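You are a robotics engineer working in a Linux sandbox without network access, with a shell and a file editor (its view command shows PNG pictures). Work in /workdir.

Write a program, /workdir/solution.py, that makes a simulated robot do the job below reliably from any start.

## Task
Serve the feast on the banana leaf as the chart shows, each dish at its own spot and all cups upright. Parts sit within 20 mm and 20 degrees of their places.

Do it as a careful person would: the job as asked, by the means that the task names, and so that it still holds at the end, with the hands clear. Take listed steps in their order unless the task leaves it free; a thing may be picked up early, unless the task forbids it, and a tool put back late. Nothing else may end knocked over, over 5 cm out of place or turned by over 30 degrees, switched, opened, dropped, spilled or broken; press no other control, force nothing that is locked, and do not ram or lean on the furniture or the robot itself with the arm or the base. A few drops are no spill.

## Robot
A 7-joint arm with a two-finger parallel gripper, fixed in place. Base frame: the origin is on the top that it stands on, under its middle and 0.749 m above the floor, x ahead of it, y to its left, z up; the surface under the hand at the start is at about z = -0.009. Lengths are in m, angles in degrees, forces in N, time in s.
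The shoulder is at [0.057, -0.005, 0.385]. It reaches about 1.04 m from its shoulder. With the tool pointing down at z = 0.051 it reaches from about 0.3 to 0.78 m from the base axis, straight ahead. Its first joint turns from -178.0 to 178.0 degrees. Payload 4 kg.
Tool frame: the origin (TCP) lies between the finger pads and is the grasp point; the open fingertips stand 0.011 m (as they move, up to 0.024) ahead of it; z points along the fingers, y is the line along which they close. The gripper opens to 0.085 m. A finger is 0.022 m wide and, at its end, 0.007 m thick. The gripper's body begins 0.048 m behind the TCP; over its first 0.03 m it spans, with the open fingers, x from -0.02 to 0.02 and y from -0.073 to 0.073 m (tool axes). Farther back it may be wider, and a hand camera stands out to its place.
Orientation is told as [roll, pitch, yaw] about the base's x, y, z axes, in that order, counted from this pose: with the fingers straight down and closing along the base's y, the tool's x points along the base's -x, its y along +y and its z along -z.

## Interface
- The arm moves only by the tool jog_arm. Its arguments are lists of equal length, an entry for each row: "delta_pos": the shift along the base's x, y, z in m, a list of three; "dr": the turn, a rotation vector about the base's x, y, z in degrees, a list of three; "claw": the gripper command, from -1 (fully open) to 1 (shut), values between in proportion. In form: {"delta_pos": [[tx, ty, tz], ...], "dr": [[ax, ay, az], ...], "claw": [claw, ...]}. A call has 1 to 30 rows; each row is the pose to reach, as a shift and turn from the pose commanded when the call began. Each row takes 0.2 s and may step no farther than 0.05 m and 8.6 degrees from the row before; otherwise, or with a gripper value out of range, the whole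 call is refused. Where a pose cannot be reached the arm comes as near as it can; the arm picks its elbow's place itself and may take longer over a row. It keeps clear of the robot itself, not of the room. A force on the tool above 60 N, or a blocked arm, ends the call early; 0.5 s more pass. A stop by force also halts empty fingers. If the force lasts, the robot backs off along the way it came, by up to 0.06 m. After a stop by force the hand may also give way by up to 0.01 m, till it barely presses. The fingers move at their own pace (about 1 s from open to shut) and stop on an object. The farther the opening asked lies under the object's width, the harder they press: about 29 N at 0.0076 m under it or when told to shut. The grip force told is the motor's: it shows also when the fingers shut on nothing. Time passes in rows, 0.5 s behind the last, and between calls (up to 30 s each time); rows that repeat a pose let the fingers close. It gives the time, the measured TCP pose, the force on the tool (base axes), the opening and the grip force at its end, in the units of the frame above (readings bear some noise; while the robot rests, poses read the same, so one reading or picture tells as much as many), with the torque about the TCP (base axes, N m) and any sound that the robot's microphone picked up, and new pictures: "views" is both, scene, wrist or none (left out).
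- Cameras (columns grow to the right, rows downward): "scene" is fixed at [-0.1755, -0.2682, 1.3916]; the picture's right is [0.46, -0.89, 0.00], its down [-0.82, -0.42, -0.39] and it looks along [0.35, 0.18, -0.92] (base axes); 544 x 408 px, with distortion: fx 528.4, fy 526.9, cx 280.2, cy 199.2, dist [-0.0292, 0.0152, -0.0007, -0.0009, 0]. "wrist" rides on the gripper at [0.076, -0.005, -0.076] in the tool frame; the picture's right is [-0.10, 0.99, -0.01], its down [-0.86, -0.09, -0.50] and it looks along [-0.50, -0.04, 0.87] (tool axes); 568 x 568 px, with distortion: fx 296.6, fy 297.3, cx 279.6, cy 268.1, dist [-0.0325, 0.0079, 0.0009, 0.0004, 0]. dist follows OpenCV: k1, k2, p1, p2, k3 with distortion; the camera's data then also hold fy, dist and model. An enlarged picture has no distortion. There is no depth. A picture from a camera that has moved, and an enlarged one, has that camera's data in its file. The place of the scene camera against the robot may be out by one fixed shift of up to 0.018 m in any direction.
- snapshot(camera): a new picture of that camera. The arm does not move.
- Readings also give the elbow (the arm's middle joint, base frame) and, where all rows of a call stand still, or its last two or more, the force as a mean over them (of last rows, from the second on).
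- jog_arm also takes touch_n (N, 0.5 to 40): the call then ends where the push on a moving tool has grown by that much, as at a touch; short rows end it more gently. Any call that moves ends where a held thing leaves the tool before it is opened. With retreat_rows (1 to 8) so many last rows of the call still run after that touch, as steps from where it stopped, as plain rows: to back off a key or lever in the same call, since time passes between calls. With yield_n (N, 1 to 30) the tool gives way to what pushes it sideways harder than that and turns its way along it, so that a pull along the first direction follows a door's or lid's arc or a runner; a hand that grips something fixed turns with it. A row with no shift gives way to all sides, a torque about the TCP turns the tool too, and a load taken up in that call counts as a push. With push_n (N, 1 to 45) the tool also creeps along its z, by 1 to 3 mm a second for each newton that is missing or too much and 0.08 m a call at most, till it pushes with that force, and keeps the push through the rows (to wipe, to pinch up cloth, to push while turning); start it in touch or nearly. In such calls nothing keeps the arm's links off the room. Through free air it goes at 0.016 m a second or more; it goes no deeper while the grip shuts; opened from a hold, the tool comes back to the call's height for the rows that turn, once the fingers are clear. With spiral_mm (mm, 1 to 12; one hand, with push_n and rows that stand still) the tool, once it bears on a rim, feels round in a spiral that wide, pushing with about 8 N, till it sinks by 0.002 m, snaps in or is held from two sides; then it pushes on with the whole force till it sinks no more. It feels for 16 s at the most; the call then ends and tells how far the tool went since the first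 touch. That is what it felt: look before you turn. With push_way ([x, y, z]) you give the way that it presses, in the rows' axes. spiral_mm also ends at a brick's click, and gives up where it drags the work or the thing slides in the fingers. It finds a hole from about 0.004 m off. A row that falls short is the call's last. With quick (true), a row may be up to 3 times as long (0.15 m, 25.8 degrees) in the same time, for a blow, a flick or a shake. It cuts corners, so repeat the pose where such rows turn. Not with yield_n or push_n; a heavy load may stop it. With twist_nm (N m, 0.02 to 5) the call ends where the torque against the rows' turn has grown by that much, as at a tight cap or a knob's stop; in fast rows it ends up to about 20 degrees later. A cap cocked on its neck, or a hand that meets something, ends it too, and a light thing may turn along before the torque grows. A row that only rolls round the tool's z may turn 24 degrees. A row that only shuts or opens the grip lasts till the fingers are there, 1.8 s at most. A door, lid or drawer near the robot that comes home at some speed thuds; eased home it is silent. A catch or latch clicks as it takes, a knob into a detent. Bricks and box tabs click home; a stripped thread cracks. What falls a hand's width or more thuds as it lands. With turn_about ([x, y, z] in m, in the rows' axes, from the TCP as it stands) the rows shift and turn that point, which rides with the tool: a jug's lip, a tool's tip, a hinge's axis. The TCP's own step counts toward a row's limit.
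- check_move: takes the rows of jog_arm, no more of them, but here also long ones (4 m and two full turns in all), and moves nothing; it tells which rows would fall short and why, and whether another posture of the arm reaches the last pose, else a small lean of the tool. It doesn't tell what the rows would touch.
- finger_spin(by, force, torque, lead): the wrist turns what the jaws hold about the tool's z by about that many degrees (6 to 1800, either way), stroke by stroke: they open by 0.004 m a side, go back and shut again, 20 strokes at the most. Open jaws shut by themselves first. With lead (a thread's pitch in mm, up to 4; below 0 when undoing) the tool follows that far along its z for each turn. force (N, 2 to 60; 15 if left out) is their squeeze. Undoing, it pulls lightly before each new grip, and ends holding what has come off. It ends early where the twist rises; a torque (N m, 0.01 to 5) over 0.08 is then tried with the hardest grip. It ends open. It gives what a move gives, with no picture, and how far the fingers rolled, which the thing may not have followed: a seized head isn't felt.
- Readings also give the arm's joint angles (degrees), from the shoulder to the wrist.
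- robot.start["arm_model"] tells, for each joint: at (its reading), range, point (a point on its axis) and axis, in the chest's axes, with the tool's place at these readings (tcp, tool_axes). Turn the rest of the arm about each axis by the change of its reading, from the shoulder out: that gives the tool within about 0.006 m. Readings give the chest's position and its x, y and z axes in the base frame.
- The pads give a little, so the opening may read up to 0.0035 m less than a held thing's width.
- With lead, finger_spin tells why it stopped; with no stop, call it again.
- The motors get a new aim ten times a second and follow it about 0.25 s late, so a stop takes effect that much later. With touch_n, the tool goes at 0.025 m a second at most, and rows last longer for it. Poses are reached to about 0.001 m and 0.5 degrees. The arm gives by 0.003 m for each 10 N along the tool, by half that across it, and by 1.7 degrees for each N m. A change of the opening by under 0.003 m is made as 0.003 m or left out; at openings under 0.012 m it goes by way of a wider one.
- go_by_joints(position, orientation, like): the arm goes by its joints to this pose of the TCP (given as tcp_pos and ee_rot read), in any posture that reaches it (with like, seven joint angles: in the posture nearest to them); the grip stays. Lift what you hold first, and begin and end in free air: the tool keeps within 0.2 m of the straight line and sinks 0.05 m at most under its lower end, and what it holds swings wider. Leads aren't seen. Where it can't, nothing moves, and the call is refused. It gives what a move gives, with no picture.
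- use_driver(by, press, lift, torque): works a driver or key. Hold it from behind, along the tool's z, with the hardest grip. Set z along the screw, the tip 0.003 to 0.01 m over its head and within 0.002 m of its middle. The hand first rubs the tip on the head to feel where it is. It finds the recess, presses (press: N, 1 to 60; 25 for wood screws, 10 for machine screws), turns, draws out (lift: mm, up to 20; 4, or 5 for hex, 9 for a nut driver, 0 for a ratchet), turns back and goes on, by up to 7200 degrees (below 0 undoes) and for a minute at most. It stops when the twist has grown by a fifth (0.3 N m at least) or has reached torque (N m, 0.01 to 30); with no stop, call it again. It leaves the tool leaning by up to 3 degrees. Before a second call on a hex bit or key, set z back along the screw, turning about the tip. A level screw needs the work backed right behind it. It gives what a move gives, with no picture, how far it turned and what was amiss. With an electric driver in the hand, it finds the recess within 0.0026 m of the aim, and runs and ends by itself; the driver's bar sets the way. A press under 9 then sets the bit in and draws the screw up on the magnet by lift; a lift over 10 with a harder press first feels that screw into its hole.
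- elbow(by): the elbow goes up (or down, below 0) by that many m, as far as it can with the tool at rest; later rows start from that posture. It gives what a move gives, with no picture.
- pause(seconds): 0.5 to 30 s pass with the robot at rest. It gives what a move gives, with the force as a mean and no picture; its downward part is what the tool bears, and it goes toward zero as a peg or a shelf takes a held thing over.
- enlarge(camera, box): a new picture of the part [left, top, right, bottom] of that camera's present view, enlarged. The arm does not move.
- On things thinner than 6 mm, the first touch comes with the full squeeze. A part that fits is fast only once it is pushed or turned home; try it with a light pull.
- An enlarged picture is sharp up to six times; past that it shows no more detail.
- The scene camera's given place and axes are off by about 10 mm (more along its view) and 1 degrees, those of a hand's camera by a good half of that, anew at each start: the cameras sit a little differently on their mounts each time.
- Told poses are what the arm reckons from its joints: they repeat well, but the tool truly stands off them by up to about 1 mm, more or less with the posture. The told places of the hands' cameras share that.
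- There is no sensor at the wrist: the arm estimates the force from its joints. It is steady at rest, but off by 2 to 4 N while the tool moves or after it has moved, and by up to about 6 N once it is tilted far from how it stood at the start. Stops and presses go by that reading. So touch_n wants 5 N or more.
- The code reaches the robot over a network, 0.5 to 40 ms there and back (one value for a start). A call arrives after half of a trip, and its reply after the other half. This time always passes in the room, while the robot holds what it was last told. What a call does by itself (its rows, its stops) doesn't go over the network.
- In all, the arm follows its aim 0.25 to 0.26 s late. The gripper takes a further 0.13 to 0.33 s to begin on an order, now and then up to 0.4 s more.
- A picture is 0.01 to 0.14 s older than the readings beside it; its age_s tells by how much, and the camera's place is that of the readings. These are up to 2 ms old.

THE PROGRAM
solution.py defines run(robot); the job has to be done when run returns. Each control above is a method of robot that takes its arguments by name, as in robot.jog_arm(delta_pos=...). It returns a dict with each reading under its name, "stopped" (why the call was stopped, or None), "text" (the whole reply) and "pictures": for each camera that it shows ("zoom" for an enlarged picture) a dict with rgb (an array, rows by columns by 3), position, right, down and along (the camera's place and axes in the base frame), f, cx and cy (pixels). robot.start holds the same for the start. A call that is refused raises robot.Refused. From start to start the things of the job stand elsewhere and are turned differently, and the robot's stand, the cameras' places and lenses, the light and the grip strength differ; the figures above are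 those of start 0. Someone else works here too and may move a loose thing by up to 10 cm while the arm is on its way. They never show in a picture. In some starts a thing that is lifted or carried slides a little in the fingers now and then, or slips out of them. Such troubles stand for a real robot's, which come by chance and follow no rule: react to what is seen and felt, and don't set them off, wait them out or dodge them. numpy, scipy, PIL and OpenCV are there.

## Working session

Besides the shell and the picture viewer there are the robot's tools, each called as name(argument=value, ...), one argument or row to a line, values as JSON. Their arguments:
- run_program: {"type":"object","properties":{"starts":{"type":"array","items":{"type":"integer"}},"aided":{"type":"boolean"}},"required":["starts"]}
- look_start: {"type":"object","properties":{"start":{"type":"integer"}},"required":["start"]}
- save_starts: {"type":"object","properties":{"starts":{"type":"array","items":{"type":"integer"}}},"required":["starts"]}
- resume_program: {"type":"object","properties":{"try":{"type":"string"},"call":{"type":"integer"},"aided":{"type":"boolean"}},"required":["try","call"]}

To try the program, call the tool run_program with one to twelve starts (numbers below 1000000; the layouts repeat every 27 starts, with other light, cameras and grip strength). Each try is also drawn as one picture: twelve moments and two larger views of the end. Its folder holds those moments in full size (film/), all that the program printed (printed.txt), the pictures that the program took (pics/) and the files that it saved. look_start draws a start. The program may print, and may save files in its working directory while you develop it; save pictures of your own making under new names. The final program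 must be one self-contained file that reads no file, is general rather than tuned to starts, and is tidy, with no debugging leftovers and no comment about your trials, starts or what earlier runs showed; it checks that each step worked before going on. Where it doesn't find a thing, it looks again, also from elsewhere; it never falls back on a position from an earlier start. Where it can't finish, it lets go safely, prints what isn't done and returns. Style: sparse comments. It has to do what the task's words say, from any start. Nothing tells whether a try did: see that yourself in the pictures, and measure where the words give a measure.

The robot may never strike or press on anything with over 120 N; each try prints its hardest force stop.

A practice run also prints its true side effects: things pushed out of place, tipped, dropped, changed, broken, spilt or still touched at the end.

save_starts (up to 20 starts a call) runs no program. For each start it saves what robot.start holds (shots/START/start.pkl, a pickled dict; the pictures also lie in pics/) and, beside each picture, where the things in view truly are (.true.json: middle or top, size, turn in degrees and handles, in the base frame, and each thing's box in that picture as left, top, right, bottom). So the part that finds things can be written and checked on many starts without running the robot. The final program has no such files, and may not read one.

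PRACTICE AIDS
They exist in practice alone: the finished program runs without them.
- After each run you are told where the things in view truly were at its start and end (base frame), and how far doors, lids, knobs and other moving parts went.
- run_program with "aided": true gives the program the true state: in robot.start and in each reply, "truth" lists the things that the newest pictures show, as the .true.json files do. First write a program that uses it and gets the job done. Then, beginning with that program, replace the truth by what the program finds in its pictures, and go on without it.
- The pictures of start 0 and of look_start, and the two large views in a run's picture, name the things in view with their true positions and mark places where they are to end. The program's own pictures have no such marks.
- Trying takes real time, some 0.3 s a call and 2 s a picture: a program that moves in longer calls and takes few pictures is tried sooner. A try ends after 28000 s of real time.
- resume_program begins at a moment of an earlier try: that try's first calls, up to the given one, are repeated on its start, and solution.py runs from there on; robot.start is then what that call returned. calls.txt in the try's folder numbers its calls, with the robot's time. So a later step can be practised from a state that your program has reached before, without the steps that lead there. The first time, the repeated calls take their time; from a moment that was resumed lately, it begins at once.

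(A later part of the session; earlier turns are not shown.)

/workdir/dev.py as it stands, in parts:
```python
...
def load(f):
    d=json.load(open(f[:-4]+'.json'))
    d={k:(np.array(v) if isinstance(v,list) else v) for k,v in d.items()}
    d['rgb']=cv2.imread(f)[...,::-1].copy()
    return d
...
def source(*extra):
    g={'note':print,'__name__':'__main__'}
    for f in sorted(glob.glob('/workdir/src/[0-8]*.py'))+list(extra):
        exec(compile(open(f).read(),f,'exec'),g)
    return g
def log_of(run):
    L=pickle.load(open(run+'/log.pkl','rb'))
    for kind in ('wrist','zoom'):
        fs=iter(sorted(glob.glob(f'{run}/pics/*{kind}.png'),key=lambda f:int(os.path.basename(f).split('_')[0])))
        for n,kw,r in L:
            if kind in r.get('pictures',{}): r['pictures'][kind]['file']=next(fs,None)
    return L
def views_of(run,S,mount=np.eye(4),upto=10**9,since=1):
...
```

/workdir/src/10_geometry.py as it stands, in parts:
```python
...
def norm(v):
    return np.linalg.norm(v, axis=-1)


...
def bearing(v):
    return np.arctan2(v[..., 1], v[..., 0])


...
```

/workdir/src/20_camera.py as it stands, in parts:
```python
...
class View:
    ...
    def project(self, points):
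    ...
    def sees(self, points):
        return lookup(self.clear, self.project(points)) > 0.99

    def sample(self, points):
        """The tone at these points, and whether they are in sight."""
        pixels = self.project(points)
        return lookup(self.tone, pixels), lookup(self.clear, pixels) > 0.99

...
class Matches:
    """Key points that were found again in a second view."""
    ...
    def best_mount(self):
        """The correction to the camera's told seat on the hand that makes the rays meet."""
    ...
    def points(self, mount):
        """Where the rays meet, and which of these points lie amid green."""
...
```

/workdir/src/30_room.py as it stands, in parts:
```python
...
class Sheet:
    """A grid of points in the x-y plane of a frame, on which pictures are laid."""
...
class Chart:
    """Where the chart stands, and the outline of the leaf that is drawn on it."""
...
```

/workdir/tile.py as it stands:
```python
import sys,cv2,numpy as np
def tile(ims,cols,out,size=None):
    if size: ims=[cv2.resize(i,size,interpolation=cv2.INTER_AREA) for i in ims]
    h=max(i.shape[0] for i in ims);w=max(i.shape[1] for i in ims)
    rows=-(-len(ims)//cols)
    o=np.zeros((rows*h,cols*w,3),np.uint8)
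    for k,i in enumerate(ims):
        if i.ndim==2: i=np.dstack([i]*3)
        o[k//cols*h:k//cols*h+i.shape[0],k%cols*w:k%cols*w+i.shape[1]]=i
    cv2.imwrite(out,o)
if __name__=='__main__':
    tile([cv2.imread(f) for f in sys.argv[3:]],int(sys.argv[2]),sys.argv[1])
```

View /workdir/tmp/t.png

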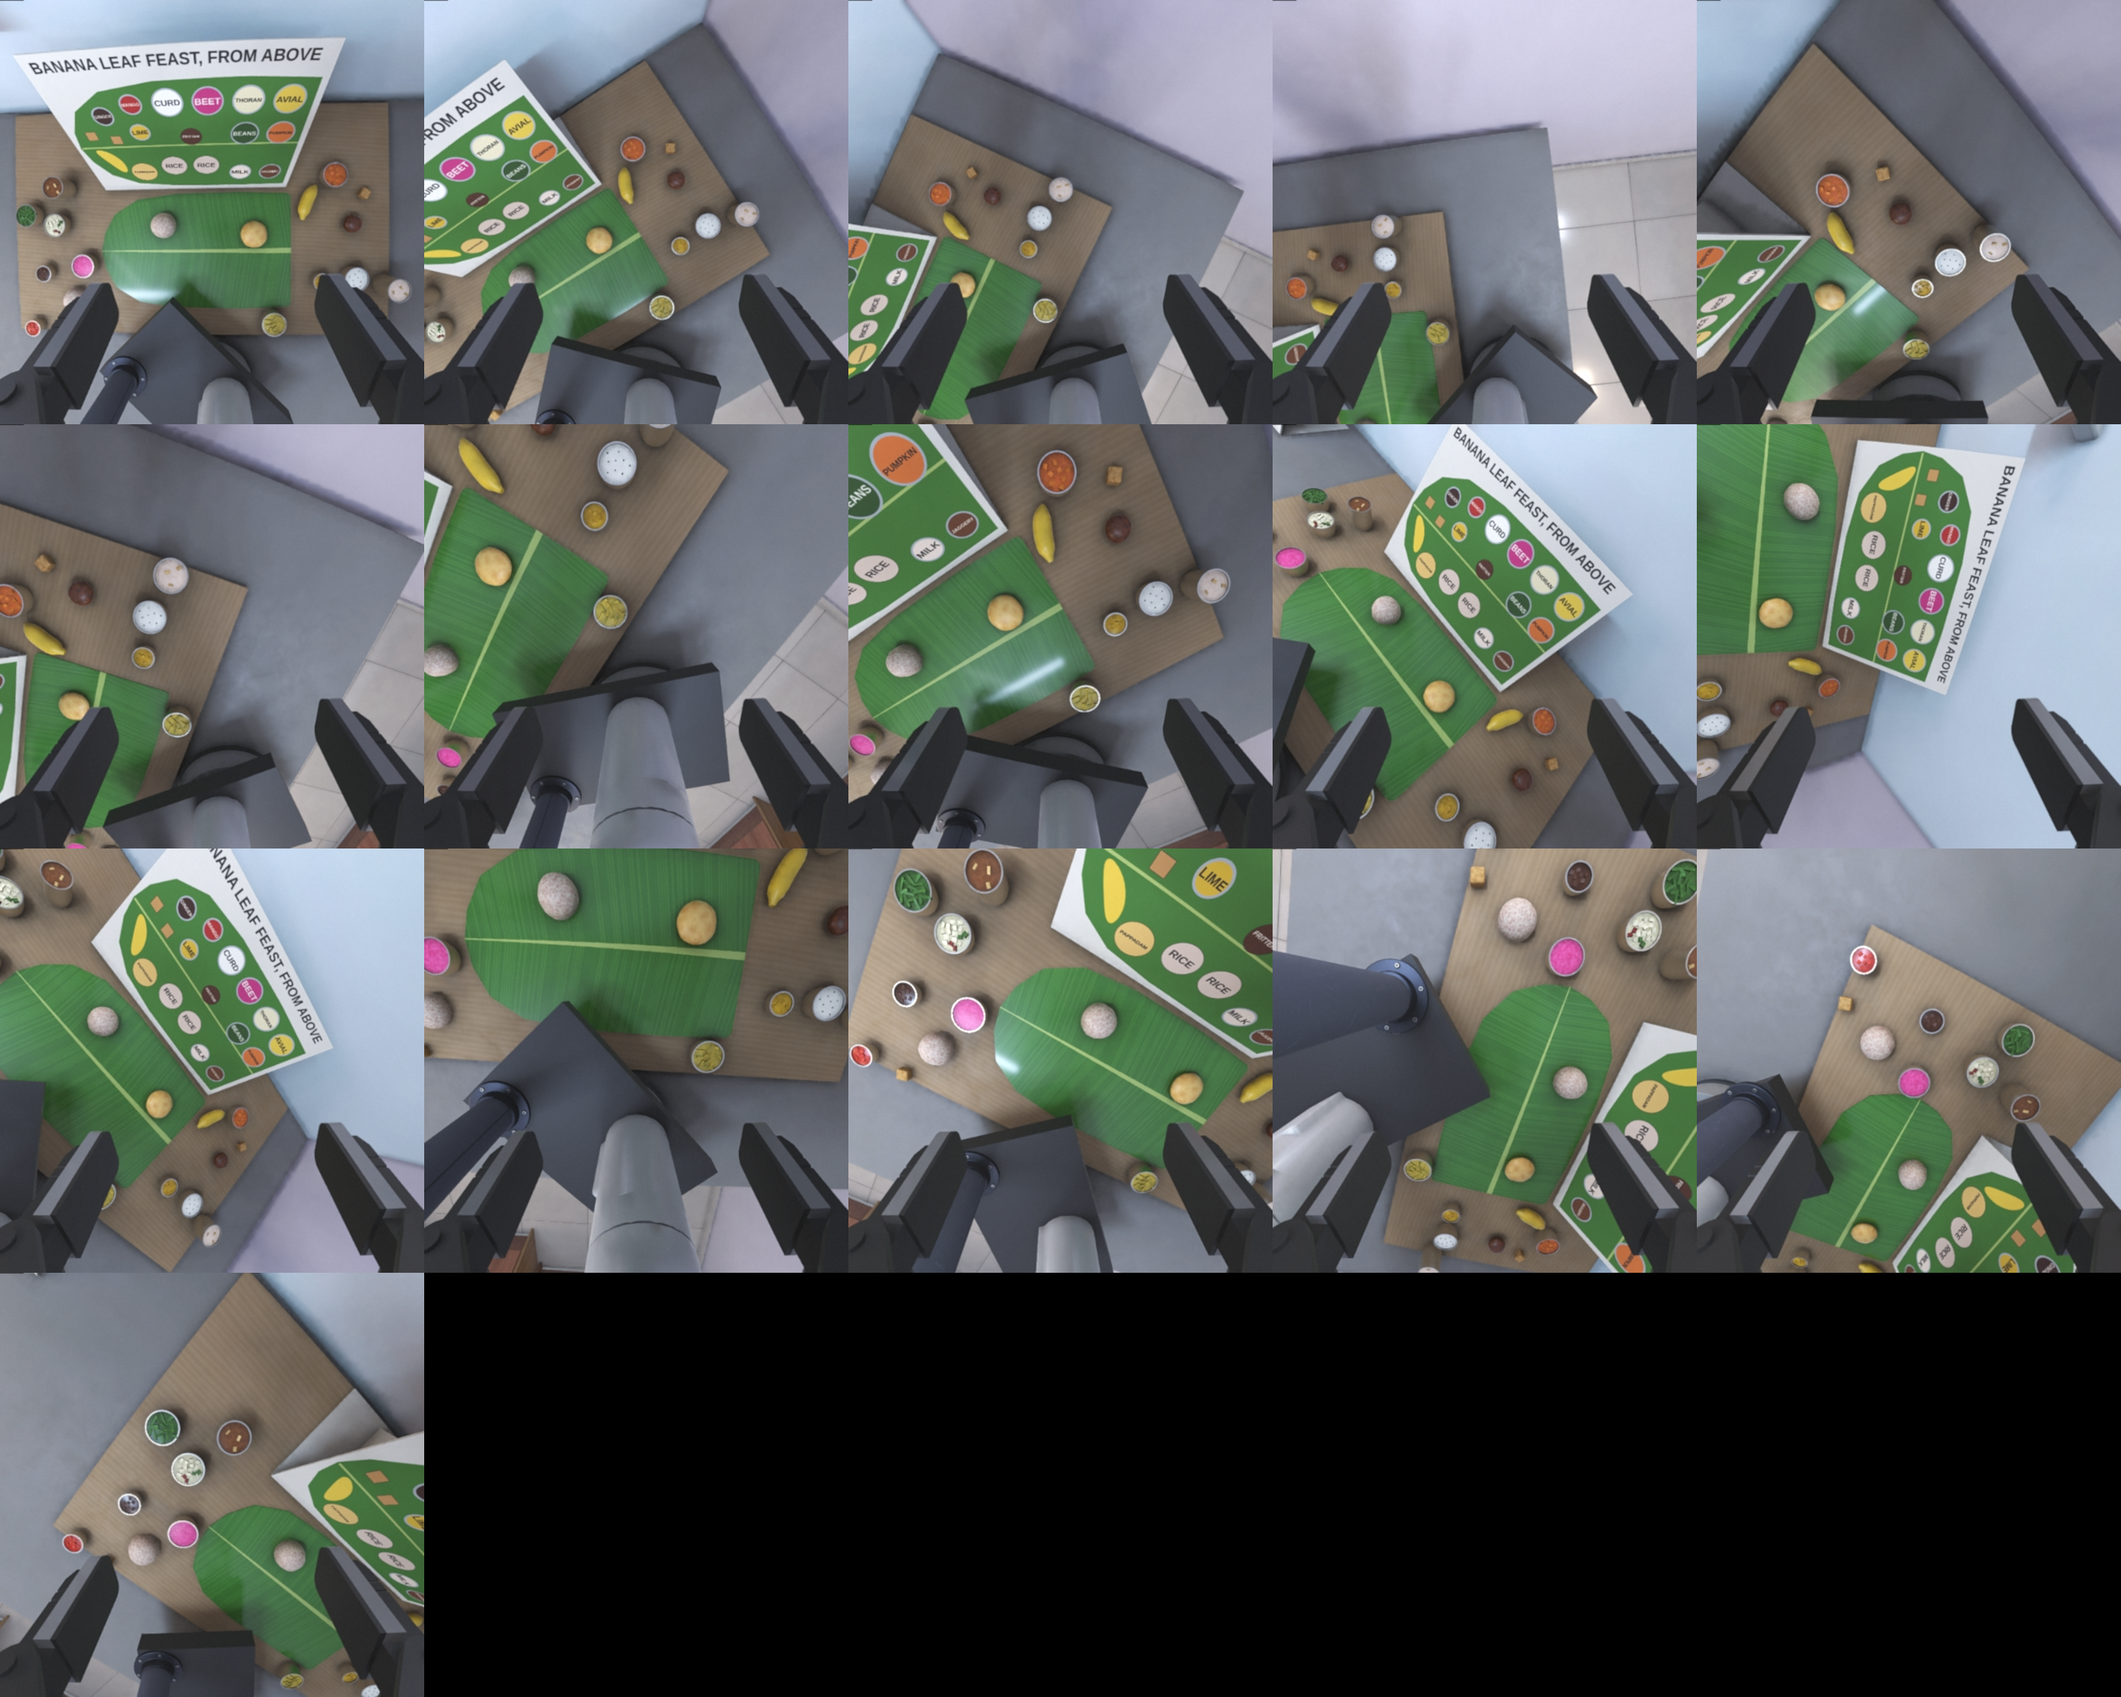

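run_program(
  starts=[225,240,233,239,227,231,241,242,223,222],
  aided=true,
)

```text
start 225: the program ran to its end; ended at 106 s after 47 calls; force stops 0; side effects: none; picture: runs/012_start225/film.png
truly, at the start (base frame, m): thoran cup middle [0.346, 0.29, 0.025], turned -148.0 degrees; curd relish cup middle [0.214, 0.187, 0.025], turned 72.0 degrees; beetroot relish cup middle [0.566, -0.332, 0.025], turned -94.0 degrees; avial cup middle [0.294, 0.202, 0.025], turned -25.0 degrees; fried bean cup middle [0.255, -0.23, 0.027], turned -25.0 degrees; pumpkin curry cup middle [0.408, 0.2, 0.025], turned -147.0 degrees; ginger pickle cup middle [0.309, -0.311, 0.022], turned 121.0 degrees; mango pickle cup middle [0.456, -0.357, 0.022], turned -117.0 degrees; lime pickle cup middle [0.134, 0.338, 0.022], turned -53.0 degrees; jaggery payasam tumbler middle [0.307, 0.129, 0.041], turned 66.0 degrees; milk payasam tumbler middle [0.418, -0.55, 0.022], turned -178.0 degrees; red rice mound middle [0.34, -0.445, 0.029], turned 81.0 degrees; red rice mound middle [0.274, 0.267, 0.029], turned -122.0 degrees; rice fritter middle [0.404, 0.069, 0.026], turned -31.0 degrees; jaggery banana chunk middle [0.202, 0.298, 0.019], turned 162.0 degrees; jaggery banana chunk middle [0.53, -0.45, 0.019], turned -34.0 degrees
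truly, at the end (base frame, m): thoran cup middle [0.346, 0.29, 0.025], turned -148.0 degrees; curd relish cup middle [0.214, 0.187, 0.025], turned 72.0 degrees; beetroot relish cup middle [0.566, -0.332, 0.025], turned -94.0 degrees; avial cup middle [0.294, 0.202, 0.025], turned -25.0 degrees; fried bean cup middle [0.255, -0.23, 0.027], turned -25.0 degrees; pumpkin curry cup middle [0.408, 0.2, 0.025], turned -147.0 degrees; ginger pickle cup middle [0.309, -0.311, 0.022], turned 121.0 degrees; mango pickle cup middle [0.456, -0.357, 0.022], turned -117.0 degrees; lime pickle cup middle [0.134, 0.338, 0.022], turned -53.0 degrees; jaggery payasam tumbler middle [0.307, 0.129, 0.041], turned 66.0 degrees; milk payasam tumbler middle [0.418, -0.55, 0.022], turned -178.0 degrees; red rice mound middle [0.34, -0.445, 0.029], turned 81.0 degrees; red rice mound middle [0.274, 0.267, 0.029], turned -122.0 degrees; small pappadam middle [0.221, -0.52, 0.011], turned -9.0 degrees; rice fritter middle [0.404, 0.069, 0.026], turned -31.0 degrees; jaggery banana chunk middle [0.202, 0.298, 0.019], turned 162.0 degrees

start 240: the program ran to its end; ended at 100 s after 44 calls; force stops 0; side effects: none; picture: runs/012_start240/film.png
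truly, at the start (base frame, m): thoran cup middle [0.446, 0.41, 0.017], turned 151.0 degrees; curd relish cup middle [0.266, -0.231, 0.017], turned 147.0 degrees; beetroot relish cup middle [0.437, 0.514, 0.017], turned -172.0 degrees; avial cup middle [0.302, 0.361, 0.017], turned -35.0 degrees; fried bean cup middle [0.52, -0.125, 0.017], turned 32.0 degrees; pumpkin curry cup middle [0.208, -0.144, 0.017], turned 19.0 degrees; ginger pickle cup middle [0.183, 0.44, 0.014], turned 35.0 degrees; mango pickle cup middle [0.312, -0.095, 0.016], turned -41.0 degrees; lime pickle cup middle [0.459, -0.203, 0.014], turned -134.0 degrees; jaggery payasam tumbler middle [0.062, 0.501, 0.013], turned 95.0 degrees; milk payasam tumbler middle [0.442, -0.317, 0.03], turned 139.0 degrees; red rice mound middle [0.355, 0.164, 0.022], turned -26.0 degrees; red rice mound middle [0.412, 0.583, 0.015], turned 82.0 degrees; small pappadam middle [0.377, -0.351, 0.004], turned -117.0 degrees; rice fritter middle [0.368, 0.48, 0.016], turned 118.0 degrees; jaggery banana chunk middle [0.34, 0.306, 0.013], turned -174.0 degrees
truly, at the end (base frame, m): thoran cup middle [0.446, 0.41, 0.017], turned 151.0 degrees; curd relish cup middle [0.266, -0.231, 0.017], turned 147.0 degrees; beetroot relish cup middle [0.437, 0.514, 0.017], turned -172.0 degrees; avial cup middle [0.302, 0.361, 0.017], turned -35.0 degrees; fried bean cup middle [0.52, -0.125, 0.017], turned 32.0 degrees; pumpkin curry cup middle [0.208, -0.144, 0.017], turned 19.0 degrees; ginger pickle cup middle [0.183, 0.44, 0.014], turned 35.0 degrees; mango pickle cup middle [0.312, -0.095, 0.016], turned -41.0 degrees; lime pickle cup middle [0.459, -0.203, 0.014], turned -134.0 degrees; jaggery payasam tumbler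 middle [0.062, 0.501, 0.013], turned 95.0 degrees; milk payasam tumbler middle [0.442, -0.317, 0.03], turned 139.0 degrees; red rice mound middle [0.355, 0.164, 0.022], turned -26.0 degrees; red rice mound middle [0.412, 0.583, 0.015], turned 82.0 degrees; small pappadam middle [0.377, -0.351, 0.004], turned -117.0 degrees; rice fritter middle [0.368, 0.48, 0.016], turned 118.0 degrees; jaggery banana chunk middle [0.34, 0.306, 0.013], turned -174.0 degrees

start 233: the program ran to its end; ended at 109 s after 47 calls; force stops 0; side effects: none; picture: runs/012_start233/film.png
truly, at the start (base frame, m): thoran cup middle [0.384, 0.247, 0.024], turned 123.0 degrees; curd relish cup middle [0.457, 0.295, 0.024], turned 136.0 degrees; beetroot relish cup middle [0.347, 0.333, 0.024], turned -86.0 degrees; avial cup middle [0.269, -0.502, 0.019], turned -69.0 degrees; fried bean cup middle [0.128, -0.317, 0.018], turned -88.0 degrees; pumpkin curry cup middle [0.49, -0.358, 0.024], turned 159.0 degrees; ginger pickle cup middle [0.502, 0.226, 0.021], turned 74.0 degrees; mango pickle cup middle [0.34, -0.369, 0.021], turned 51.0 degrees; lime pickle cup middle [0.178, 0.321, 0.021], turned -2.0 degrees; jaggery payasam tumbler middle [0.395, 0.054, 0.039], turned -18.0 degrees; milk payasam tumbler middle [0.431, -0.509, 0.025], turned -56.0 degrees; red rice mound middle [0.353, 0.146, 0.029], turned -121.0 degrees; red rice mound middle [0.249, 0.203, 0.027], turned -54.0 degrees; small pappadam middle [0.235, -0.213, 0.02], turned 67.0 degrees; rice fritter middle [0.278, -0.324, 0.023], turned 52.0 degrees; jaggery banana chunk middle [0.277, 0.32, 0.018], turned -105.0 degrees
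truly, at the end (base frame, m): thoran cup middle [0.384, 0.247, 0.024], turned 123.0 degrees; curd relish cup middle [0.457, 0.295, 0.024], turned 136.0 degrees; beetroot relish cup middle [0.347, 0.333, 0.024], turned -86.0 degrees; avial cup middle [0.269, -0.502, 0.019], turned -69.0 degrees; fried bean cup middle [0.128, -0.317, 0.018], turned -88.0 degrees; pumpkin curry cup middle [0.49, -0.358, 0.024], turned 159.0 degrees; ginger pickle cup middle [0.502, 0.226, 0.021], turned 74.0 degrees; mango pickle cup middle [0.34, -0.369, 0.021], turned 51.0 degrees; lime pickle cup middle [0.178, 0.321, 0.021], turned -2.0 degrees; jaggery payasam tumbler middle [0.395, 0.054, 0.039], turned -18.0 degrees; milk payasam tumbler middle [0.431, -0.509, 0.025], turned -56.0 degrees; red rice mound middle [0.353, 0.146, 0.029], turned -121.0 degrees; red rice mound middle [0.249, 0.203, 0.027], turned -54.0 degrees; small pappadam middle [0.235, -0.213, 0.02], turned 67.0 degrees; rice fritter middle [0.278, -0.324, 0.023], turned 52.0 degrees; jaggery banana chunk middle [0.277, 0.32, 0.018], turned -105.0 degrees

start 239: the program ran to its end; ended at 101 s after 46 calls; force stops 0; side effects: none; picture: runs/012_start239/film.png
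truly, at the start (base frame, m): thoran cup middle [0.28, 0.276, 0.022], turned 70.0 degrees; curd relish cup middle [0.303, 0.184, 0.022], turned 170.0 degrees; beetroot relish cup middle [0.525, -0.313, 0.022], turned -87.0 degrees; avial cup middle [0.355, 0.274, 0.022], turned -160.0 degrees; fried bean cup middle [0.403, 0.213, 0.022], turned 68.0 degrees; pumpkin curry cup middle [0.3, -0.394, 0.022], turned 17.0 degrees; ginger pickle cup middle [0.413, -0.409, 0.019], turned -30.0 degrees; mango pickle cup middle [0.272, -0.286, 0.021], turned -110.0 degrees; lime pickle cup middle [0.166, 0.309, 0.019], turned 139.0 degrees; jaggery payasam tumbler middle [0.344, -0.463, 0.035], turned 57.0 degrees; milk payasam tumbler middle [0.428, 0.346, 0.035], turned 19.0 degrees; red rice mound middle [0.389, 0.09, 0.027], turned 16.0 degrees; red rice mound middle [0.179, -0.318, 0.025], turned 169.0 degrees; small pappadam middle [0.164, -0.233, 0.016], turned 66.0 degrees; rice fritter middle [0.201, 0.226, 0.021], turned -156.0 degrees; jaggery banana chunk middle [0.344, 0.35, 0.016], turned -2.0 degrees
truly, at the end (base frame, m): thoran cup middle [0.28, 0.276, 0.022], turned 70.0 degrees; curd relish cup middle [0.303, 0.184, 0.022], turned 170.0 degrees; beetroot relish cup middle [0.525, -0.313, 0.022], turned -87.0 degrees; avial cup middle [0.355, 0.274, 0.022], turned -160.0 degrees; fried bean cup middle [0.403, 0.213, 0.022], turned 68.0 degrees; pumpkin curry cup middle [0.3, -0.394, 0.022], turned 17.0 degrees; ginger pickle cup middle [0.413, -0.409, 0.019], turned -30.0 degrees; mango pickle cup middle [0.272, -0.286, 0.021], turned -110.0 degrees; lime pickle cup middle [0.166, 0.309, 0.019], turned 139.0 degrees; jaggery payasam tumbler middle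 [0.344, -0.463, 0.035], turned 57.0 degrees; milk payasam tumbler middle [0.428, 0.346, 0.035], turned 19.0 degrees; red rice mound middle [0.389, 0.09, 0.027], turned 16.0 degrees; red rice mound middle [0.179, -0.318, 0.025], turned 169.0 degrees; small pappadam middle [0.164, -0.233, 0.016], turned 66.0 degrees; rice fritter middle [0.201, 0.226, 0.021], turned -156.0 degrees; jaggery banana chunk middle [0.344, 0.35, 0.016], turned -2.0 degrees

start 227: the program ran to its end; ended at 97 s after 44 calls; force stops 0; side effects: none; picture: runs/012_start227/film.png
truly, at the start (base frame, m): thoran cup middle [0.337, 0.516, 0.019], turned 55.0 degrees; curd relish cup middle [0.422, 0.527, 0.018], turned -84.0 degrees; beetroot relish cup middle [0.503, 0.036, 0.017], turned 162.0 degrees; avial cup middle [0.443, 0.609, 0.017], turned -151.0 degrees; fried bean cup middle [0.283, 0.17, 0.019], turned -38.0 degrees; pumpkin curry cup middle [0.299, -0.052, 0.017], turned -53.0 degrees; ginger pickle cup middle [0.195, 0.705, 0.003], turned 110.0 degrees; mango pickle cup middle [0.291, 0.057, 0.014], turned -168.0 degrees; lime pickle cup middle [0.463, -0.045, 0.014], turned 118.0 degrees; jaggery payasam tumbler middle [0.557, 0.621, 0.03], turned 158.0 degrees; milk payasam tumbler middle [0.474, -0.127, 0.03], turned 83.0 degrees; red rice mound middle [0.354, 0.32, 0.022], turned -178.0 degrees; red rice mound middle [0.322, 0.621, 0.02], turned -7.0 degrees; small pappadam middle [0.27, -0.136, 0.003], turned -3.0 degrees; rice fritter middle [0.498, 0.688, 0.016], turned 131.0 degrees; jaggery banana chunk middle [0.508, 0.517, 0.011], turned 106.0 degrees
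truly, at the end (base frame, m): thoran cup middle [0.337, 0.516, 0.019], turned 55.0 degrees; curd relish cup middle [0.422, 0.527, 0.018], turned -84.0 degrees; beetroot relish cup middle [0.503, 0.036, 0.017], turned 162.0 degrees; avial cup middle [0.443, 0.609, 0.017], turned -151.0 degrees; fried bean cup middle [0.283, 0.17, 0.019], turned -38.0 degrees; pumpkin curry cup middle [0.299, -0.052, 0.017], turned -53.0 degrees; ginger pickle cup middle [0.195, 0.705, 0.003], turned 110.0 degrees; mango pickle cup middle [0.291, 0.057, 0.014], turned -168.0 degrees; lime pickle cup middle [0.463, -0.045, 0.014], turned 118.0 degrees; jaggery payasam tumbler middle [0.557, 0.621, 0.03], turned 158.0 degrees; milk payasam tumbler middle [0.474, -0.127, 0.03], turned 83.0 degrees; red rice mound middle [0.354, 0.32, 0.022], turned -178.0 degrees; red rice mound middle [0.322, 0.621, 0.02], turned -7.0 degrees; small pappadam middle [0.27, -0.136, 0.003], turned -3.0 degrees; rice fritter middle [0.498, 0.688, 0.016], turned 131.0 degrees; jaggery banana chunk middle [0.508, 0.517, 0.011], turned 106.0 degrees

start 231: the program ran to its end; ended at 120 s after 58 calls; force stops 0; side effects: none; picture: runs/012_start231/film.png
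truly, at the start (base frame, m): thoran cup middle [0.158, 0.333, 0.021], turned 115.0 degrees; curd relish cup middle [0.474, -0.112, 0.019], turned -143.0 degrees; beetroot relish cup middle [0.456, 0.089, 0.021], turned -139.0 degrees; avial cup middle [0.263, -0.07, 0.019], turned -43.0 degrees; fried bean cup middle [0.381, -0.172, 0.019], turned -159.0 degrees; pumpkin curry cup middle [0.176, 0.427, 0.019], turned 109.0 degrees; ginger pickle cup middle [-0.069, 0.355, 0.016], turned -165.0 degrees; mango pickle cup middle [0.381, 0.017, 0.018], turned -76.0 degrees; lime pickle cup middle [0.054, 0.316, 0.016], turned -101.0 degrees; jaggery payasam tumbler middle [0.155, 0.558, 0.031], turned 141.0 degrees; milk payasam tumbler middle [0.415, -0.235, 0.031], turned 107.0 degrees; red rice mound middle [0.268, 0.49, 0.022], turned 159.0 degrees; red rice mound middle [0.115, 0.624, 0.018], turned 63.0 degrees; small pappadam middle [0.075, 0.516, 0.014], turned -54.0 degrees; rice fritter middle [0.524, -0.056, 0.018], turned 126.0 degrees; jaggery banana chunk middle [0.0, 0.337, 0.013], turned 120.0 degrees
truly, at the end (base frame, m): thoran cup middle [0.158, 0.333, 0.021], turned 115.0 degrees; avial cup middle [0.263, -0.07, 0.019], turned -43.0 degrees; fried bean cup middle [0.381, -0.172, 0.019], turned -159.0 degrees; pumpkin curry cup middle [0.176, 0.427, 0.019], turned 109.0 degrees; ginger pickle cup middle [-0.069, 0.355, 0.016], turned -165.0 degrees; mango pickle cup middle [0.381, 0.017, 0.018], turned -76.0 degrees; lime pickle cup middle [0.054, 0.316, 0.016], turned -101.0 degrees; jaggery payasam tumbler middle [0.155, 0.558, 0.031], turned 141.0 degrees; red rice mound middle [0.268, 0.49, 0.022], turned 159.0 degrees; red rice mound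 middle [0.115, 0.624, 0.018], turned 63.0 degrees; small pappadam middle [0.075, 0.516, 0.014], turned -54.0 degrees; jaggery banana chunk middle [0.0, 0.337, 0.013], turned 120.0 degrees; feast chart middle [0.482, 0.335, 0.136], turned -51.0 degrees

start 241: the program ran to its end; ended at 108 s after 46 calls; force stops 0; side effects: none; picture: runs/012_start241/film.png
truly, at the start (base frame, m): curd relish cup middle [0.276, 0.214, 0.023], turned 142.0 degrees; beetroot relish cup middle [0.447, 0.336, 0.023], turned -57.0 degrees; avial cup middle [0.498, -0.275, 0.023], turned -107.0 degrees; fried bean cup middle [0.167, 0.232, 0.023], turned -87.0 degrees; pumpkin curry cup middle [0.387, 0.235, 0.023], turned -107.0 degrees; ginger pickle cup middle [0.305, -0.357, 0.02], turned -93.0 degrees; mango pickle cup middle [0.362, 0.3, 0.02], turned 10.0 degrees; lime pickle cup middle [0.487, -0.418, 0.02], turned 75.0 degrees; jaggery payasam tumbler middle [0.39, 0.102, 0.038], turned -64.0 degrees; milk payasam tumbler middle [0.446, -0.456, 0.036], turned 105.0 degrees; red rice mound middle [0.242, 0.323, 0.026], turned 57.0 degrees; red rice mound middle [0.324, -0.454, 0.026], turned 91.0 degrees; small pappadam middle [0.298, -0.122, 0.019], turned 72.0 degrees; rice fritter middle [0.169, 0.326, 0.022], turned -102.0 degrees; jaggery banana chunk middle [0.078, 0.283, 0.006], turned 11.0 degrees; small banana middle [0.405, -0.257, 0.022], turned -73.0 degrees
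truly, at the end (base frame, m): curd relish cup middle [0.276, 0.214, 0.023], turned 142.0 degrees; beetroot relish cup middle [0.447, 0.336, 0.023], turned -57.0 degrees; avial cup middle [0.498, -0.275, 0.023], turned -107.0 degrees; fried bean cup middle [0.167, 0.232, 0.023], turned -87.0 degrees; pumpkin curry cup middle [0.387, 0.235, 0.023], turned -107.0 degrees; ginger pickle cup middle [0.305, -0.357, 0.02], turned -93.0 degrees; mango pickle cup middle [0.362, 0.3, 0.02], turned 10.0 degrees; lime pickle cup middle [0.487, -0.418, 0.02], turned 75.0 degrees; jaggery payasam tumbler middle [0.39, 0.102, 0.038], turned -64.0 degrees; milk payasam tumbler middle [0.446, -0.456, 0.036], turned 105.0 degrees; red rice mound middle [0.242, 0.323, 0.026], turned 57.0 degrees; red rice mound middle [0.324, -0.454, 0.026], turned 91.0 degrees; small pappadam middle [0.298, -0.122, 0.019], turned 72.0 degrees; rice fritter middle [0.169, 0.326, 0.022], turned -102.0 degrees; jaggery banana chunk middle [0.078, 0.283, 0.006], turned 11.0 degrees; jaggery banana chunk middle [0.191, -0.269, 0.017], turned -62.0 degrees

start 242: the program ran to its end; ended at 100 s after 45 calls; force stops 0; side effects: none; picture: runs/012_start242/film.png
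truly, at the start (base frame, m): thoran cup middle [0.315, 0.194, 0.025], turned -130.0 degrees; curd relish cup middle [0.438, 0.08, 0.027], turned 88.0 degrees; beetroot relish cup middle [0.329, 0.29, 0.025], turned -13.0 degrees; avial cup middle [0.11, -0.331, 0.025], turned -153.0 degrees; fried bean cup middle [0.479, -0.342, 0.025], turned -138.0 degrees; pumpkin curry cup middle [0.226, -0.402, 0.025], turned 34.0 degrees; ginger pickle cup middle [0.226, 0.25, 0.022], turned 21.0 degrees; mango pickle cup middle [0.207, -0.272, 0.024], turned 32.0 degrees; lime pickle cup middle [0.3, -0.444, 0.022], turned 65.0 degrees; jaggery payasam tumbler middle [0.477, 0.299, 0.038], turned -174.0 degrees; milk payasam tumbler middle [0.395, -0.455, 0.038], turned -7.0 degrees; red rice mound middle [0.398, 0.268, 0.029], turned 139.0 degrees; red rice mound middle [0.322, 0.082, 0.031], turned 159.0 degrees; small pappadam middle [0.078, -0.453, 0.013], turned -62.0 degrees; rice fritter middle [0.469, 0.223, 0.024], turned -127.0 degrees; jaggery banana chunk middle [0.252, -0.502, 0.019], turned -40.0 degrees
truly, at the end (base frame, m): thoran cup middle [0.315, 0.194, 0.025], turned -130.0 degrees; curd relish cup middle [0.438, 0.08, 0.027], turned 88.0 degrees; beetroot relish cup middle [0.329, 0.29, 0.025], turned -13.0 degrees; avial cup middle [0.11, -0.331, 0.025], turned -153.0 degrees; fried bean cup middle [0.479, -0.342, 0.025], turned -138.0 degrees; pumpkin curry cup middle [0.226, -0.402, 0.025], turned 34.0 degrees; ginger pickle cup middle [0.226, 0.25, 0.022], turned 21.0 degrees; mango pickle cup middle [0.207, -0.272, 0.024], turned 32.0 degrees; lime pickle cup middle [0.3, -0.444, 0.022], turned 65.0 degrees; jaggery payasam tumbler middle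 [0.477, 0.299, 0.038], turned -174.0 degrees; milk payasam tumbler middle [0.395, -0.455, 0.038], turned -7.0 degrees; red rice mound middle [0.398, 0.268, 0.029], turned 139.0 degrees; red rice mound middle [0.322, 0.082, 0.031], turned 159.0 degrees; small pappadam middle [0.078, -0.453, 0.013], turned -62.0 degrees; rice fritter middle [0.469, 0.223, 0.024], turned -127.0 degrees; jaggery banana chunk middle [0.252, -0.502, 0.019], turned -40.0 degrees

start 223: the program ran to its end; ended at 104 s after 45 calls; force stops 0; side effects: none; picture: runs/012_start223/film.png
truly, at the start (base frame, m): thoran cup middle [0.179, -0.213, 0.02], turned -36.0 degrees; curd relish cup middle [0.712, 0.078, 0.02], turned 48.0 degrees; beetroot relish cup middle [0.232, -0.06, 0.022], turned 59.0 degrees; avial cup middle [0.169, -0.122, 0.02], turned 55.0 degrees; fried bean cup middle [0.642, 0.145, 0.02], turned 38.0 degrees; pumpkin curry cup middle [0.781, 0.135, 0.02], turned 63.0 degrees; ginger pickle cup middle [0.642, 0.336, 0.017], turned -44.0 degrees; mango pickle cup middle [0.31, -0.099, 0.019], turned -154.0 degrees; lime pickle cup middle [0.728, 0.262, 0.017], turned -156.0 degrees; jaggery payasam tumbler middle [0.858, 0.163, 0.034], turned -165.0 degrees; milk payasam tumbler middle [0.293, -0.418, 0.034], turned 51.0 degrees; red rice mound middle [0.655, 0.0, 0.026], turned -163.0 degrees; red rice mound middle [0.71, 0.182, 0.023], turned 134.0 degrees; small pappadam middle [0.351, -0.268, 0.016], turned 19.0 degrees; rice fritter middle [0.228, -0.282, 0.019], turned 20.0 degrees; jaggery banana chunk middle [0.59, 0.12, 0.015], turned 145.0 degrees
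truly, at the end (base frame, m): thoran cup middle [0.179, -0.213, 0.02], turned -36.0 degrees; curd relish cup middle [0.712, 0.078, 0.02], turned 48.0 degrees; beetroot relish cup middle [0.232, -0.06, 0.022], turned 59.0 degrees; avial cup middle [0.169, -0.122, 0.02], turned 55.0 degrees; fried bean cup middle [0.642, 0.145, 0.02], turned 38.0 degrees; pumpkin curry cup middle [0.781, 0.135, 0.02], turned 63.0 degrees; ginger pickle cup middle [0.642, 0.336, 0.017], turned -44.0 degrees; mango pickle cup middle [0.31, -0.099, 0.019], turned -154.0 degrees; lime pickle cup middle [0.728, 0.262, 0.017], turned -156.0 degrees; jaggery payasam tumbler middle [0.858, 0.163, 0.034], turned -165.0 degrees; milk payasam tumbler middle [0.293, -0.418, 0.034], turned 51.0 degrees; red rice mound middle [0.655, 0.0, 0.026], turned -163.0 degrees; red rice mound middle [0.71, 0.182, 0.023], turned 134.0 degrees; small pappadam middle [0.351, -0.268, 0.016], turned 19.0 degrees; rice fritter middle [0.228, -0.282, 0.019], turned 20.0 degrees; jaggery banana chunk middle [0.59, 0.12, 0.015], turned 145.0 degrees

start 222: the program ran to its end; ended at 101 s after 47 calls; force stops 0; side effects: none; picture: runs/012_start222/film.png
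truly, at the start (base frame, m): thoran cup middle [0.425, 0.088, 0.02], turned 123.0 degrees; curd relish cup middle [0.614, 0.121, 0.019], turned -109.0 degrees; beetroot relish cup middle [0.254, -0.461, 0.019], turned -124.0 degrees; avial cup middle [0.57, 0.016, 0.019], turned -138.0 degrees; fried bean cup middle [0.072, -0.338, 0.019], turned 62.0 degrees; pumpkin curry cup middle [0.048, -0.175, 0.019], turned 118.0 degrees; ginger pickle cup middle [0.509, 0.114, 0.016], turned -69.0 degrees; mango pickle cup middle [0.155, -0.222, 0.018], turned -119.0 degrees; lime pickle cup middle [0.472, 0.263, 0.016], turned 123.0 degrees; jaggery payasam tumbler middle [0.619, 0.184, 0.031], turned -146.0 degrees; milk payasam tumbler middle [0.276, -0.306, 0.033], turned 57.0 degrees; red rice mound middle [0.344, -0.041, 0.024], turned -45.0 degrees; red rice mound middle [0.425, -0.076, 0.024], turned -22.0 degrees; small pappadam middle [0.076, -0.466, 0.013], turned -129.0 degrees; rice fritter middle [0.173, -0.395, 0.018], turned 110.0 degrees; jaggery banana chunk middle [0.681, 0.121, 0.013], turned 81.0 degrees
truly, at the end (base frame, m): thoran cup middle [0.425, 0.088, 0.02], turned 123.0 degrees; curd relish cup middle [0.614, 0.121, 0.019], turned -109.0 degrees; beetroot relish cup middle [0.254, -0.461, 0.019], turned -124.0 degrees; avial cup middle [0.57, 0.016, 0.019], turned -138.0 degrees; fried bean cup middle [0.072, -0.338, 0.019], turned 62.0 degrees; pumpkin curry cup middle [0.048, -0.175, 0.019], turned 118.0 degrees; ginger pickle cup middle [0.509, 0.114, 0.016], turned -69.0 degrees; mango pickle cup middle [0.155, -0.222, 0.018], turned -119.0 degrees; lime pickle cup middle [0.472, 0.263, 0.016], turned 123.0 degrees; jaggery payasam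 tumbler middle [0.619, 0.184, 0.031], turned -146.0 degrees; milk payasam tumbler middle [0.276, -0.306, 0.033], turned 57.0 degrees; red rice mound middle [0.344, -0.041, 0.024], turned -45.0 degrees; red rice mound middle [0.425, -0.076, 0.024], turned -22.0 degrees; small pappadam middle [0.076, -0.466, 0.013], turned -129.0 degrees; rice fritter middle [0.173, -0.395, 0.018], turned 110.0 degrees; jaggery banana chunk middle [0.681, 0.121, 0.013], turned 81.0 degrees
```

```bash
cd /workdir
cat >> dev.py <<'E'
def runs_surveyed(): return sorted(glob.glob('/workdir/runs/01[12]_*'))
def truth_of(run,upto=10**9):
    T=[]
    for n,kw,r in log_of(run)[:upto]:
        for t in r.get('truth',[]) or []:
            if not any(o['name']==t['name'] and np.linalg.norm(np.subtract(o.get('centre',o.get('top')),t.get('centre',t.get('top'))))<0.01 for o in T): T.append(t)
    return T
def survey(run,S,upto=10**9):
    V=views_of(run,S,upto=upto);f=run+'/mount.npy'
    if not os.path.exists(f): np.save(f,S['Matches'](V).best_mount())
    m=np.load(f)
    return views_of(run,S,m,upto=upto)
E
cat > tmp/a.py <<'E'
import sys;sys.path.insert(0,'/workdir')
from dev import *
import time
S=source()
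L=log_of(runs_surveyed()[0]); r=L[2][2]; print(type(r['truth']), str(r['truth'])[:300])
for run in runs_surveyed():
    t0=time.time();V=survey(run,S);T=truth_of(run)
    print(run[-3:],len(V),round(time.time()-t0,1),[(t['name'][:12],t.get('centre',t.get('top')),t['size'],t['yaw']) for t in T if not any(k in t['name'] for k in ('cup','tumbler','rice','chunk','pappadam'))])
E
python3 tmp/a.py
```

```text
<class 'list'> [{'name': 'thoran cup', 'centre': [0.257, -0.3, 0.023], 'size': [0.049, 0.049, 0.029], 'yaw': 129.0, 'tilt': 0, 'foot_top_z': [0.009, 0.038]}, {'name': 'curd relish cup', 'centre': [0.415, 0.243, 0.025], 'size': [0.049, 0.049, 0.029], 'yaw': -131.0, 'tilt': 6, 'foot_top_z': [0.008, 0.042]}, {'name':
217 16 1.6 []
229 16 1.7 []
230 16 1.4 []
236 21 1.9 []
222 16 1.4 []
223 16 1.5 []
225 16 1.4 []
227 16 1.5 []
231 21 2.1 []
233 16 1.3 []
239 16 1.5 [('small banana', [0.405, -0.26, 0.022], [0.083, 0.028, 0.028], 57.0), ('banana leaf', [0.337, -0.057, 0.007], [0.449, 0.274, 0.002], -87.0), ('feast chart', [0.567, -0.048, 0.135], [0.409, 0.188, 0.258], -87.0)]
240 16 1.5 []
241 16 1.4 [('small banana', [0.405, -0.257, 0.022], [0.081, 0.027, 0.027], -73.0)]
242 16 1.5 []
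```

```bash
cd /workdir && cat > tmp/b.py <<'E'
import sys;sys.path.insert(0,'/workdir')
from dev import *
S=source()
def crops(run,name,n=7,half=0.06,k=0):
    V=survey(run,S);t=[t for t in truth_of(run) if name in t['name']][k];c=np.array(t['centre'])
    print(run[-3:],t)
    out=[]
    for v in sorted(V,key=lambda v:np.linalg.norm(v.eye-c)):
        if not v.sees(c[None])[0]: continue
        d=S['unit'](c-v.eye);r=S['unit'](np.cross(d,[1,0,0]));u=np.cross(r,d)
        g=np.linspace(-half,half,240);P=c+g[None,:,None]*r-g[:,None,None]*u
        out.append(S['lookup'](v.rgb,v.project(P))[...,::-1])
    return (out+[np.zeros_like(out[0])]*n)[:n]
R={r[-3:]:r for r in runs_surveyed()}
ims=crops(R['217'],'milk')+crops(R['225'],'milk')+crops(R['240'],'jaggery pay')+crops(R['233'],'avial')+crops(R['231'],'rice mound',k=1)+crops(R['227'],'papp')
tile(ims,7,'tmp/t.png')
E
python3 tmp/b.py
```

```text
217 {'name': 'milk payasam tumbler', 'centre': [0.115, -0.164, 0.019], 'size': [0.045, 0.045, 0.054], 'yaw': -83.0, 'tilt': 89, 'foot_top_z': [-0.008, 0.046]}
225 {'name': 'milk payasam tumbler', 'centre': [0.418, -0.55, 0.022], 'size': [0.048, 0.048, 0.058], 'yaw': -178.0, 'tilt': 89, 'foot_top_z': [-0.007, 0.05]}
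240 {'name': 'jaggery payasam tumbler', 'centre': [0.062, 0.501, 0.013], 'size': [0.046, 0.046, 0.055], 'yaw': 95.0, 'tilt': 89, 'foot_top_z': [-0.014, 0.04]}
233 {'name': 'avial cup', 'centre': [0.269, -0.502, 0.019], 'size': [0.051, 0.051, 0.03], 'yaw': -69.0, 'tilt': 22, 'foot_top_z': [-0.008, 0.045]}
231 {'name': 'red rice mound', 'centre': [0.115, 0.624, 0.018], 'size': [0.052, 0.052, 0.034], 'yaw': 63.0, 'tilt': 20, 'foot_top_z': [-0.01, 0.046]}
227 {'name': 'small pappadam', 'centre': [0.27, -0.136, 0.003], 'size': [0.059, 0.059, 0.019], 'yaw': -3.0, 'tilt': 12, 'foot_top_z': [-0.013, 0.019]}
```

View /workdir/tmp/t.png

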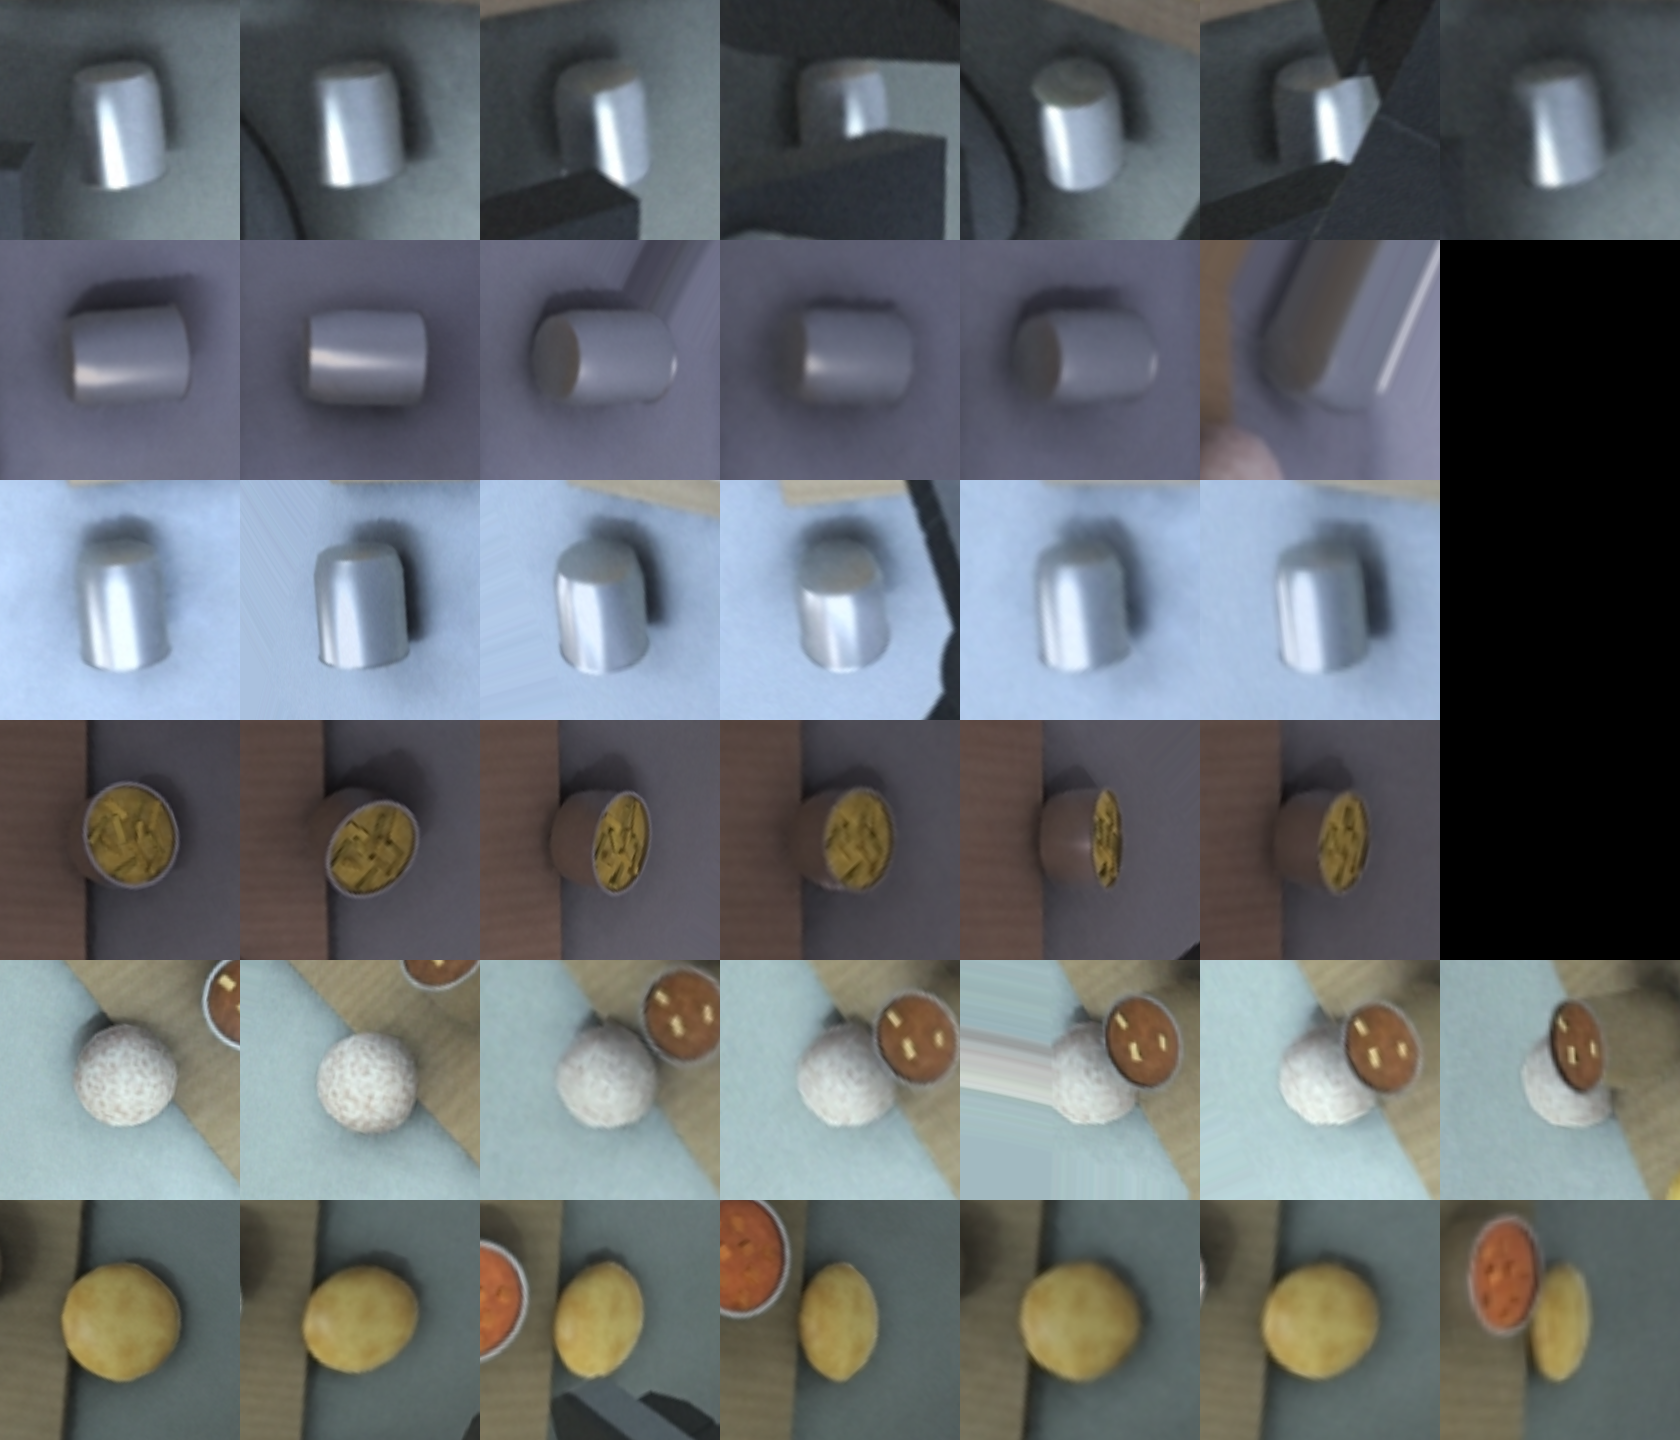

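```bash
cd /workdir && cat > tmp/b.py <<'E'
import sys;sys.path.insert(0,'/workdir')
from dev import *
S=source();globals().update({k:v for k,v in S.items() if k[0]!='_'})
ims=[];C={}
for run in runs_surveyed():
    V=survey(run,S);m=np.load(run+'/mount.npy');pts,g=Matches(V).points(m);ch=Chart(V,pts[g])
    pickle.dump((pts,g),open(run+'/pts.pkl','wb'))
    sh=Sheet(ch.frame,ch.low[:2]-0.012,ch.high[:2]+0.012,0.0008)
    tot=0;ws=0
    for v in V:
        tone,seen=v.sample(sh.points);d=v.eye-sh.points
        w=seen*(np.maximum(d@ch.frame[:3,2],0)/norm(d)**2)**6
        tot=tot+tone*w[...,None];ws=ws+w
    tone=tot/ws[...,None]
    ims.append(cv2.resize(np.clip(np.exp(tone)-12,0,255).astype(np.uint8)[::-1,:,::-1],(500,310)))
    print(run[-3:],g.sum(),np.degrees(bearing(ch.right)).round(1),np.degrees(np.arccos(ch.frame[2,2])).round(2),ch.high-ch.low)
tile(ims,4,'tmp/t.png')
E
python3 tmp/b.py; cat runs/006_start0/printed.txt | tail -5
```

```text
217 934 -88.6 60.28 [0.392 0.24  0.   ]
229 1026 -40.6 59.28 [0.376 0.226 0.   ]
230 1691 -44.3 59.9 [0.396 0.24  0.   ]
236 1479 -41.2 59.66 [0.376 0.228 0.   ]
222 897 -129.5 60.04 [0.368 0.222 0.   ]
223 1357 -141.3 59.83 [0.376 0.228 0.   ]
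225 1319 -85.3 59.86 [0.388 0.234 0.   ]
227 1213 -95.7 59.93 [0.388 0.24  0.   ]
231 1702 -51.4 59.96 [0.396 0.24  0.   ]
233 803 -89.8 59.62 [0.376 0.226 0.   ]
239 1080 -87.4 59.91 [0.392 0.236 0.   ]
240 845 -83.6 59.45 [0.38  0.228 0.   ]
241 418 -83.3 60.11 [0.394 0.24  0.   ]
242 727 -94.8 59.24 [0.378 0.228 0.   ]
touch 151.8 [0. 0. 0.] F [-0.7, -1.5, 3.1] w 0.0193 29.1 [23, 50, -2, 129, 54, 2, -10] {}

open 152.9 [0. 0. 0.] F [-0.9, -1.4, 2.8] w 0.0319 0.0 [23, 50, -2, 129, 54, 2, -10] {}
up 153.8 [-0.4 -0.1  0.2] F [0.0, 1.4, 0.0] w 0.0319 0.1 [9, 40, -21, 129, 47, 18, -3] {}
{'name': 'jaggery banana chunk', 'centre': [0.358, 0.137, 0.014], 'size': [0.02, 0.02, 0.018], 'yaw': -22.0, 'tilt': 0, 'foot_top_z': [0.005, 0.023]}/workdir/tmp/b.py:14: RuntimeWarning: invalid value encountered in divide
  tone=tot/ws[...,None]
/workdir/tmp/b.py:15: RuntimeWarning: invalid value encountered in cast
  ims.append(cv2.resize(np.clip(np.exp(tone)-12,0,255).astype(np.uint8)[::-1,:,::-1],(500,310)))
```

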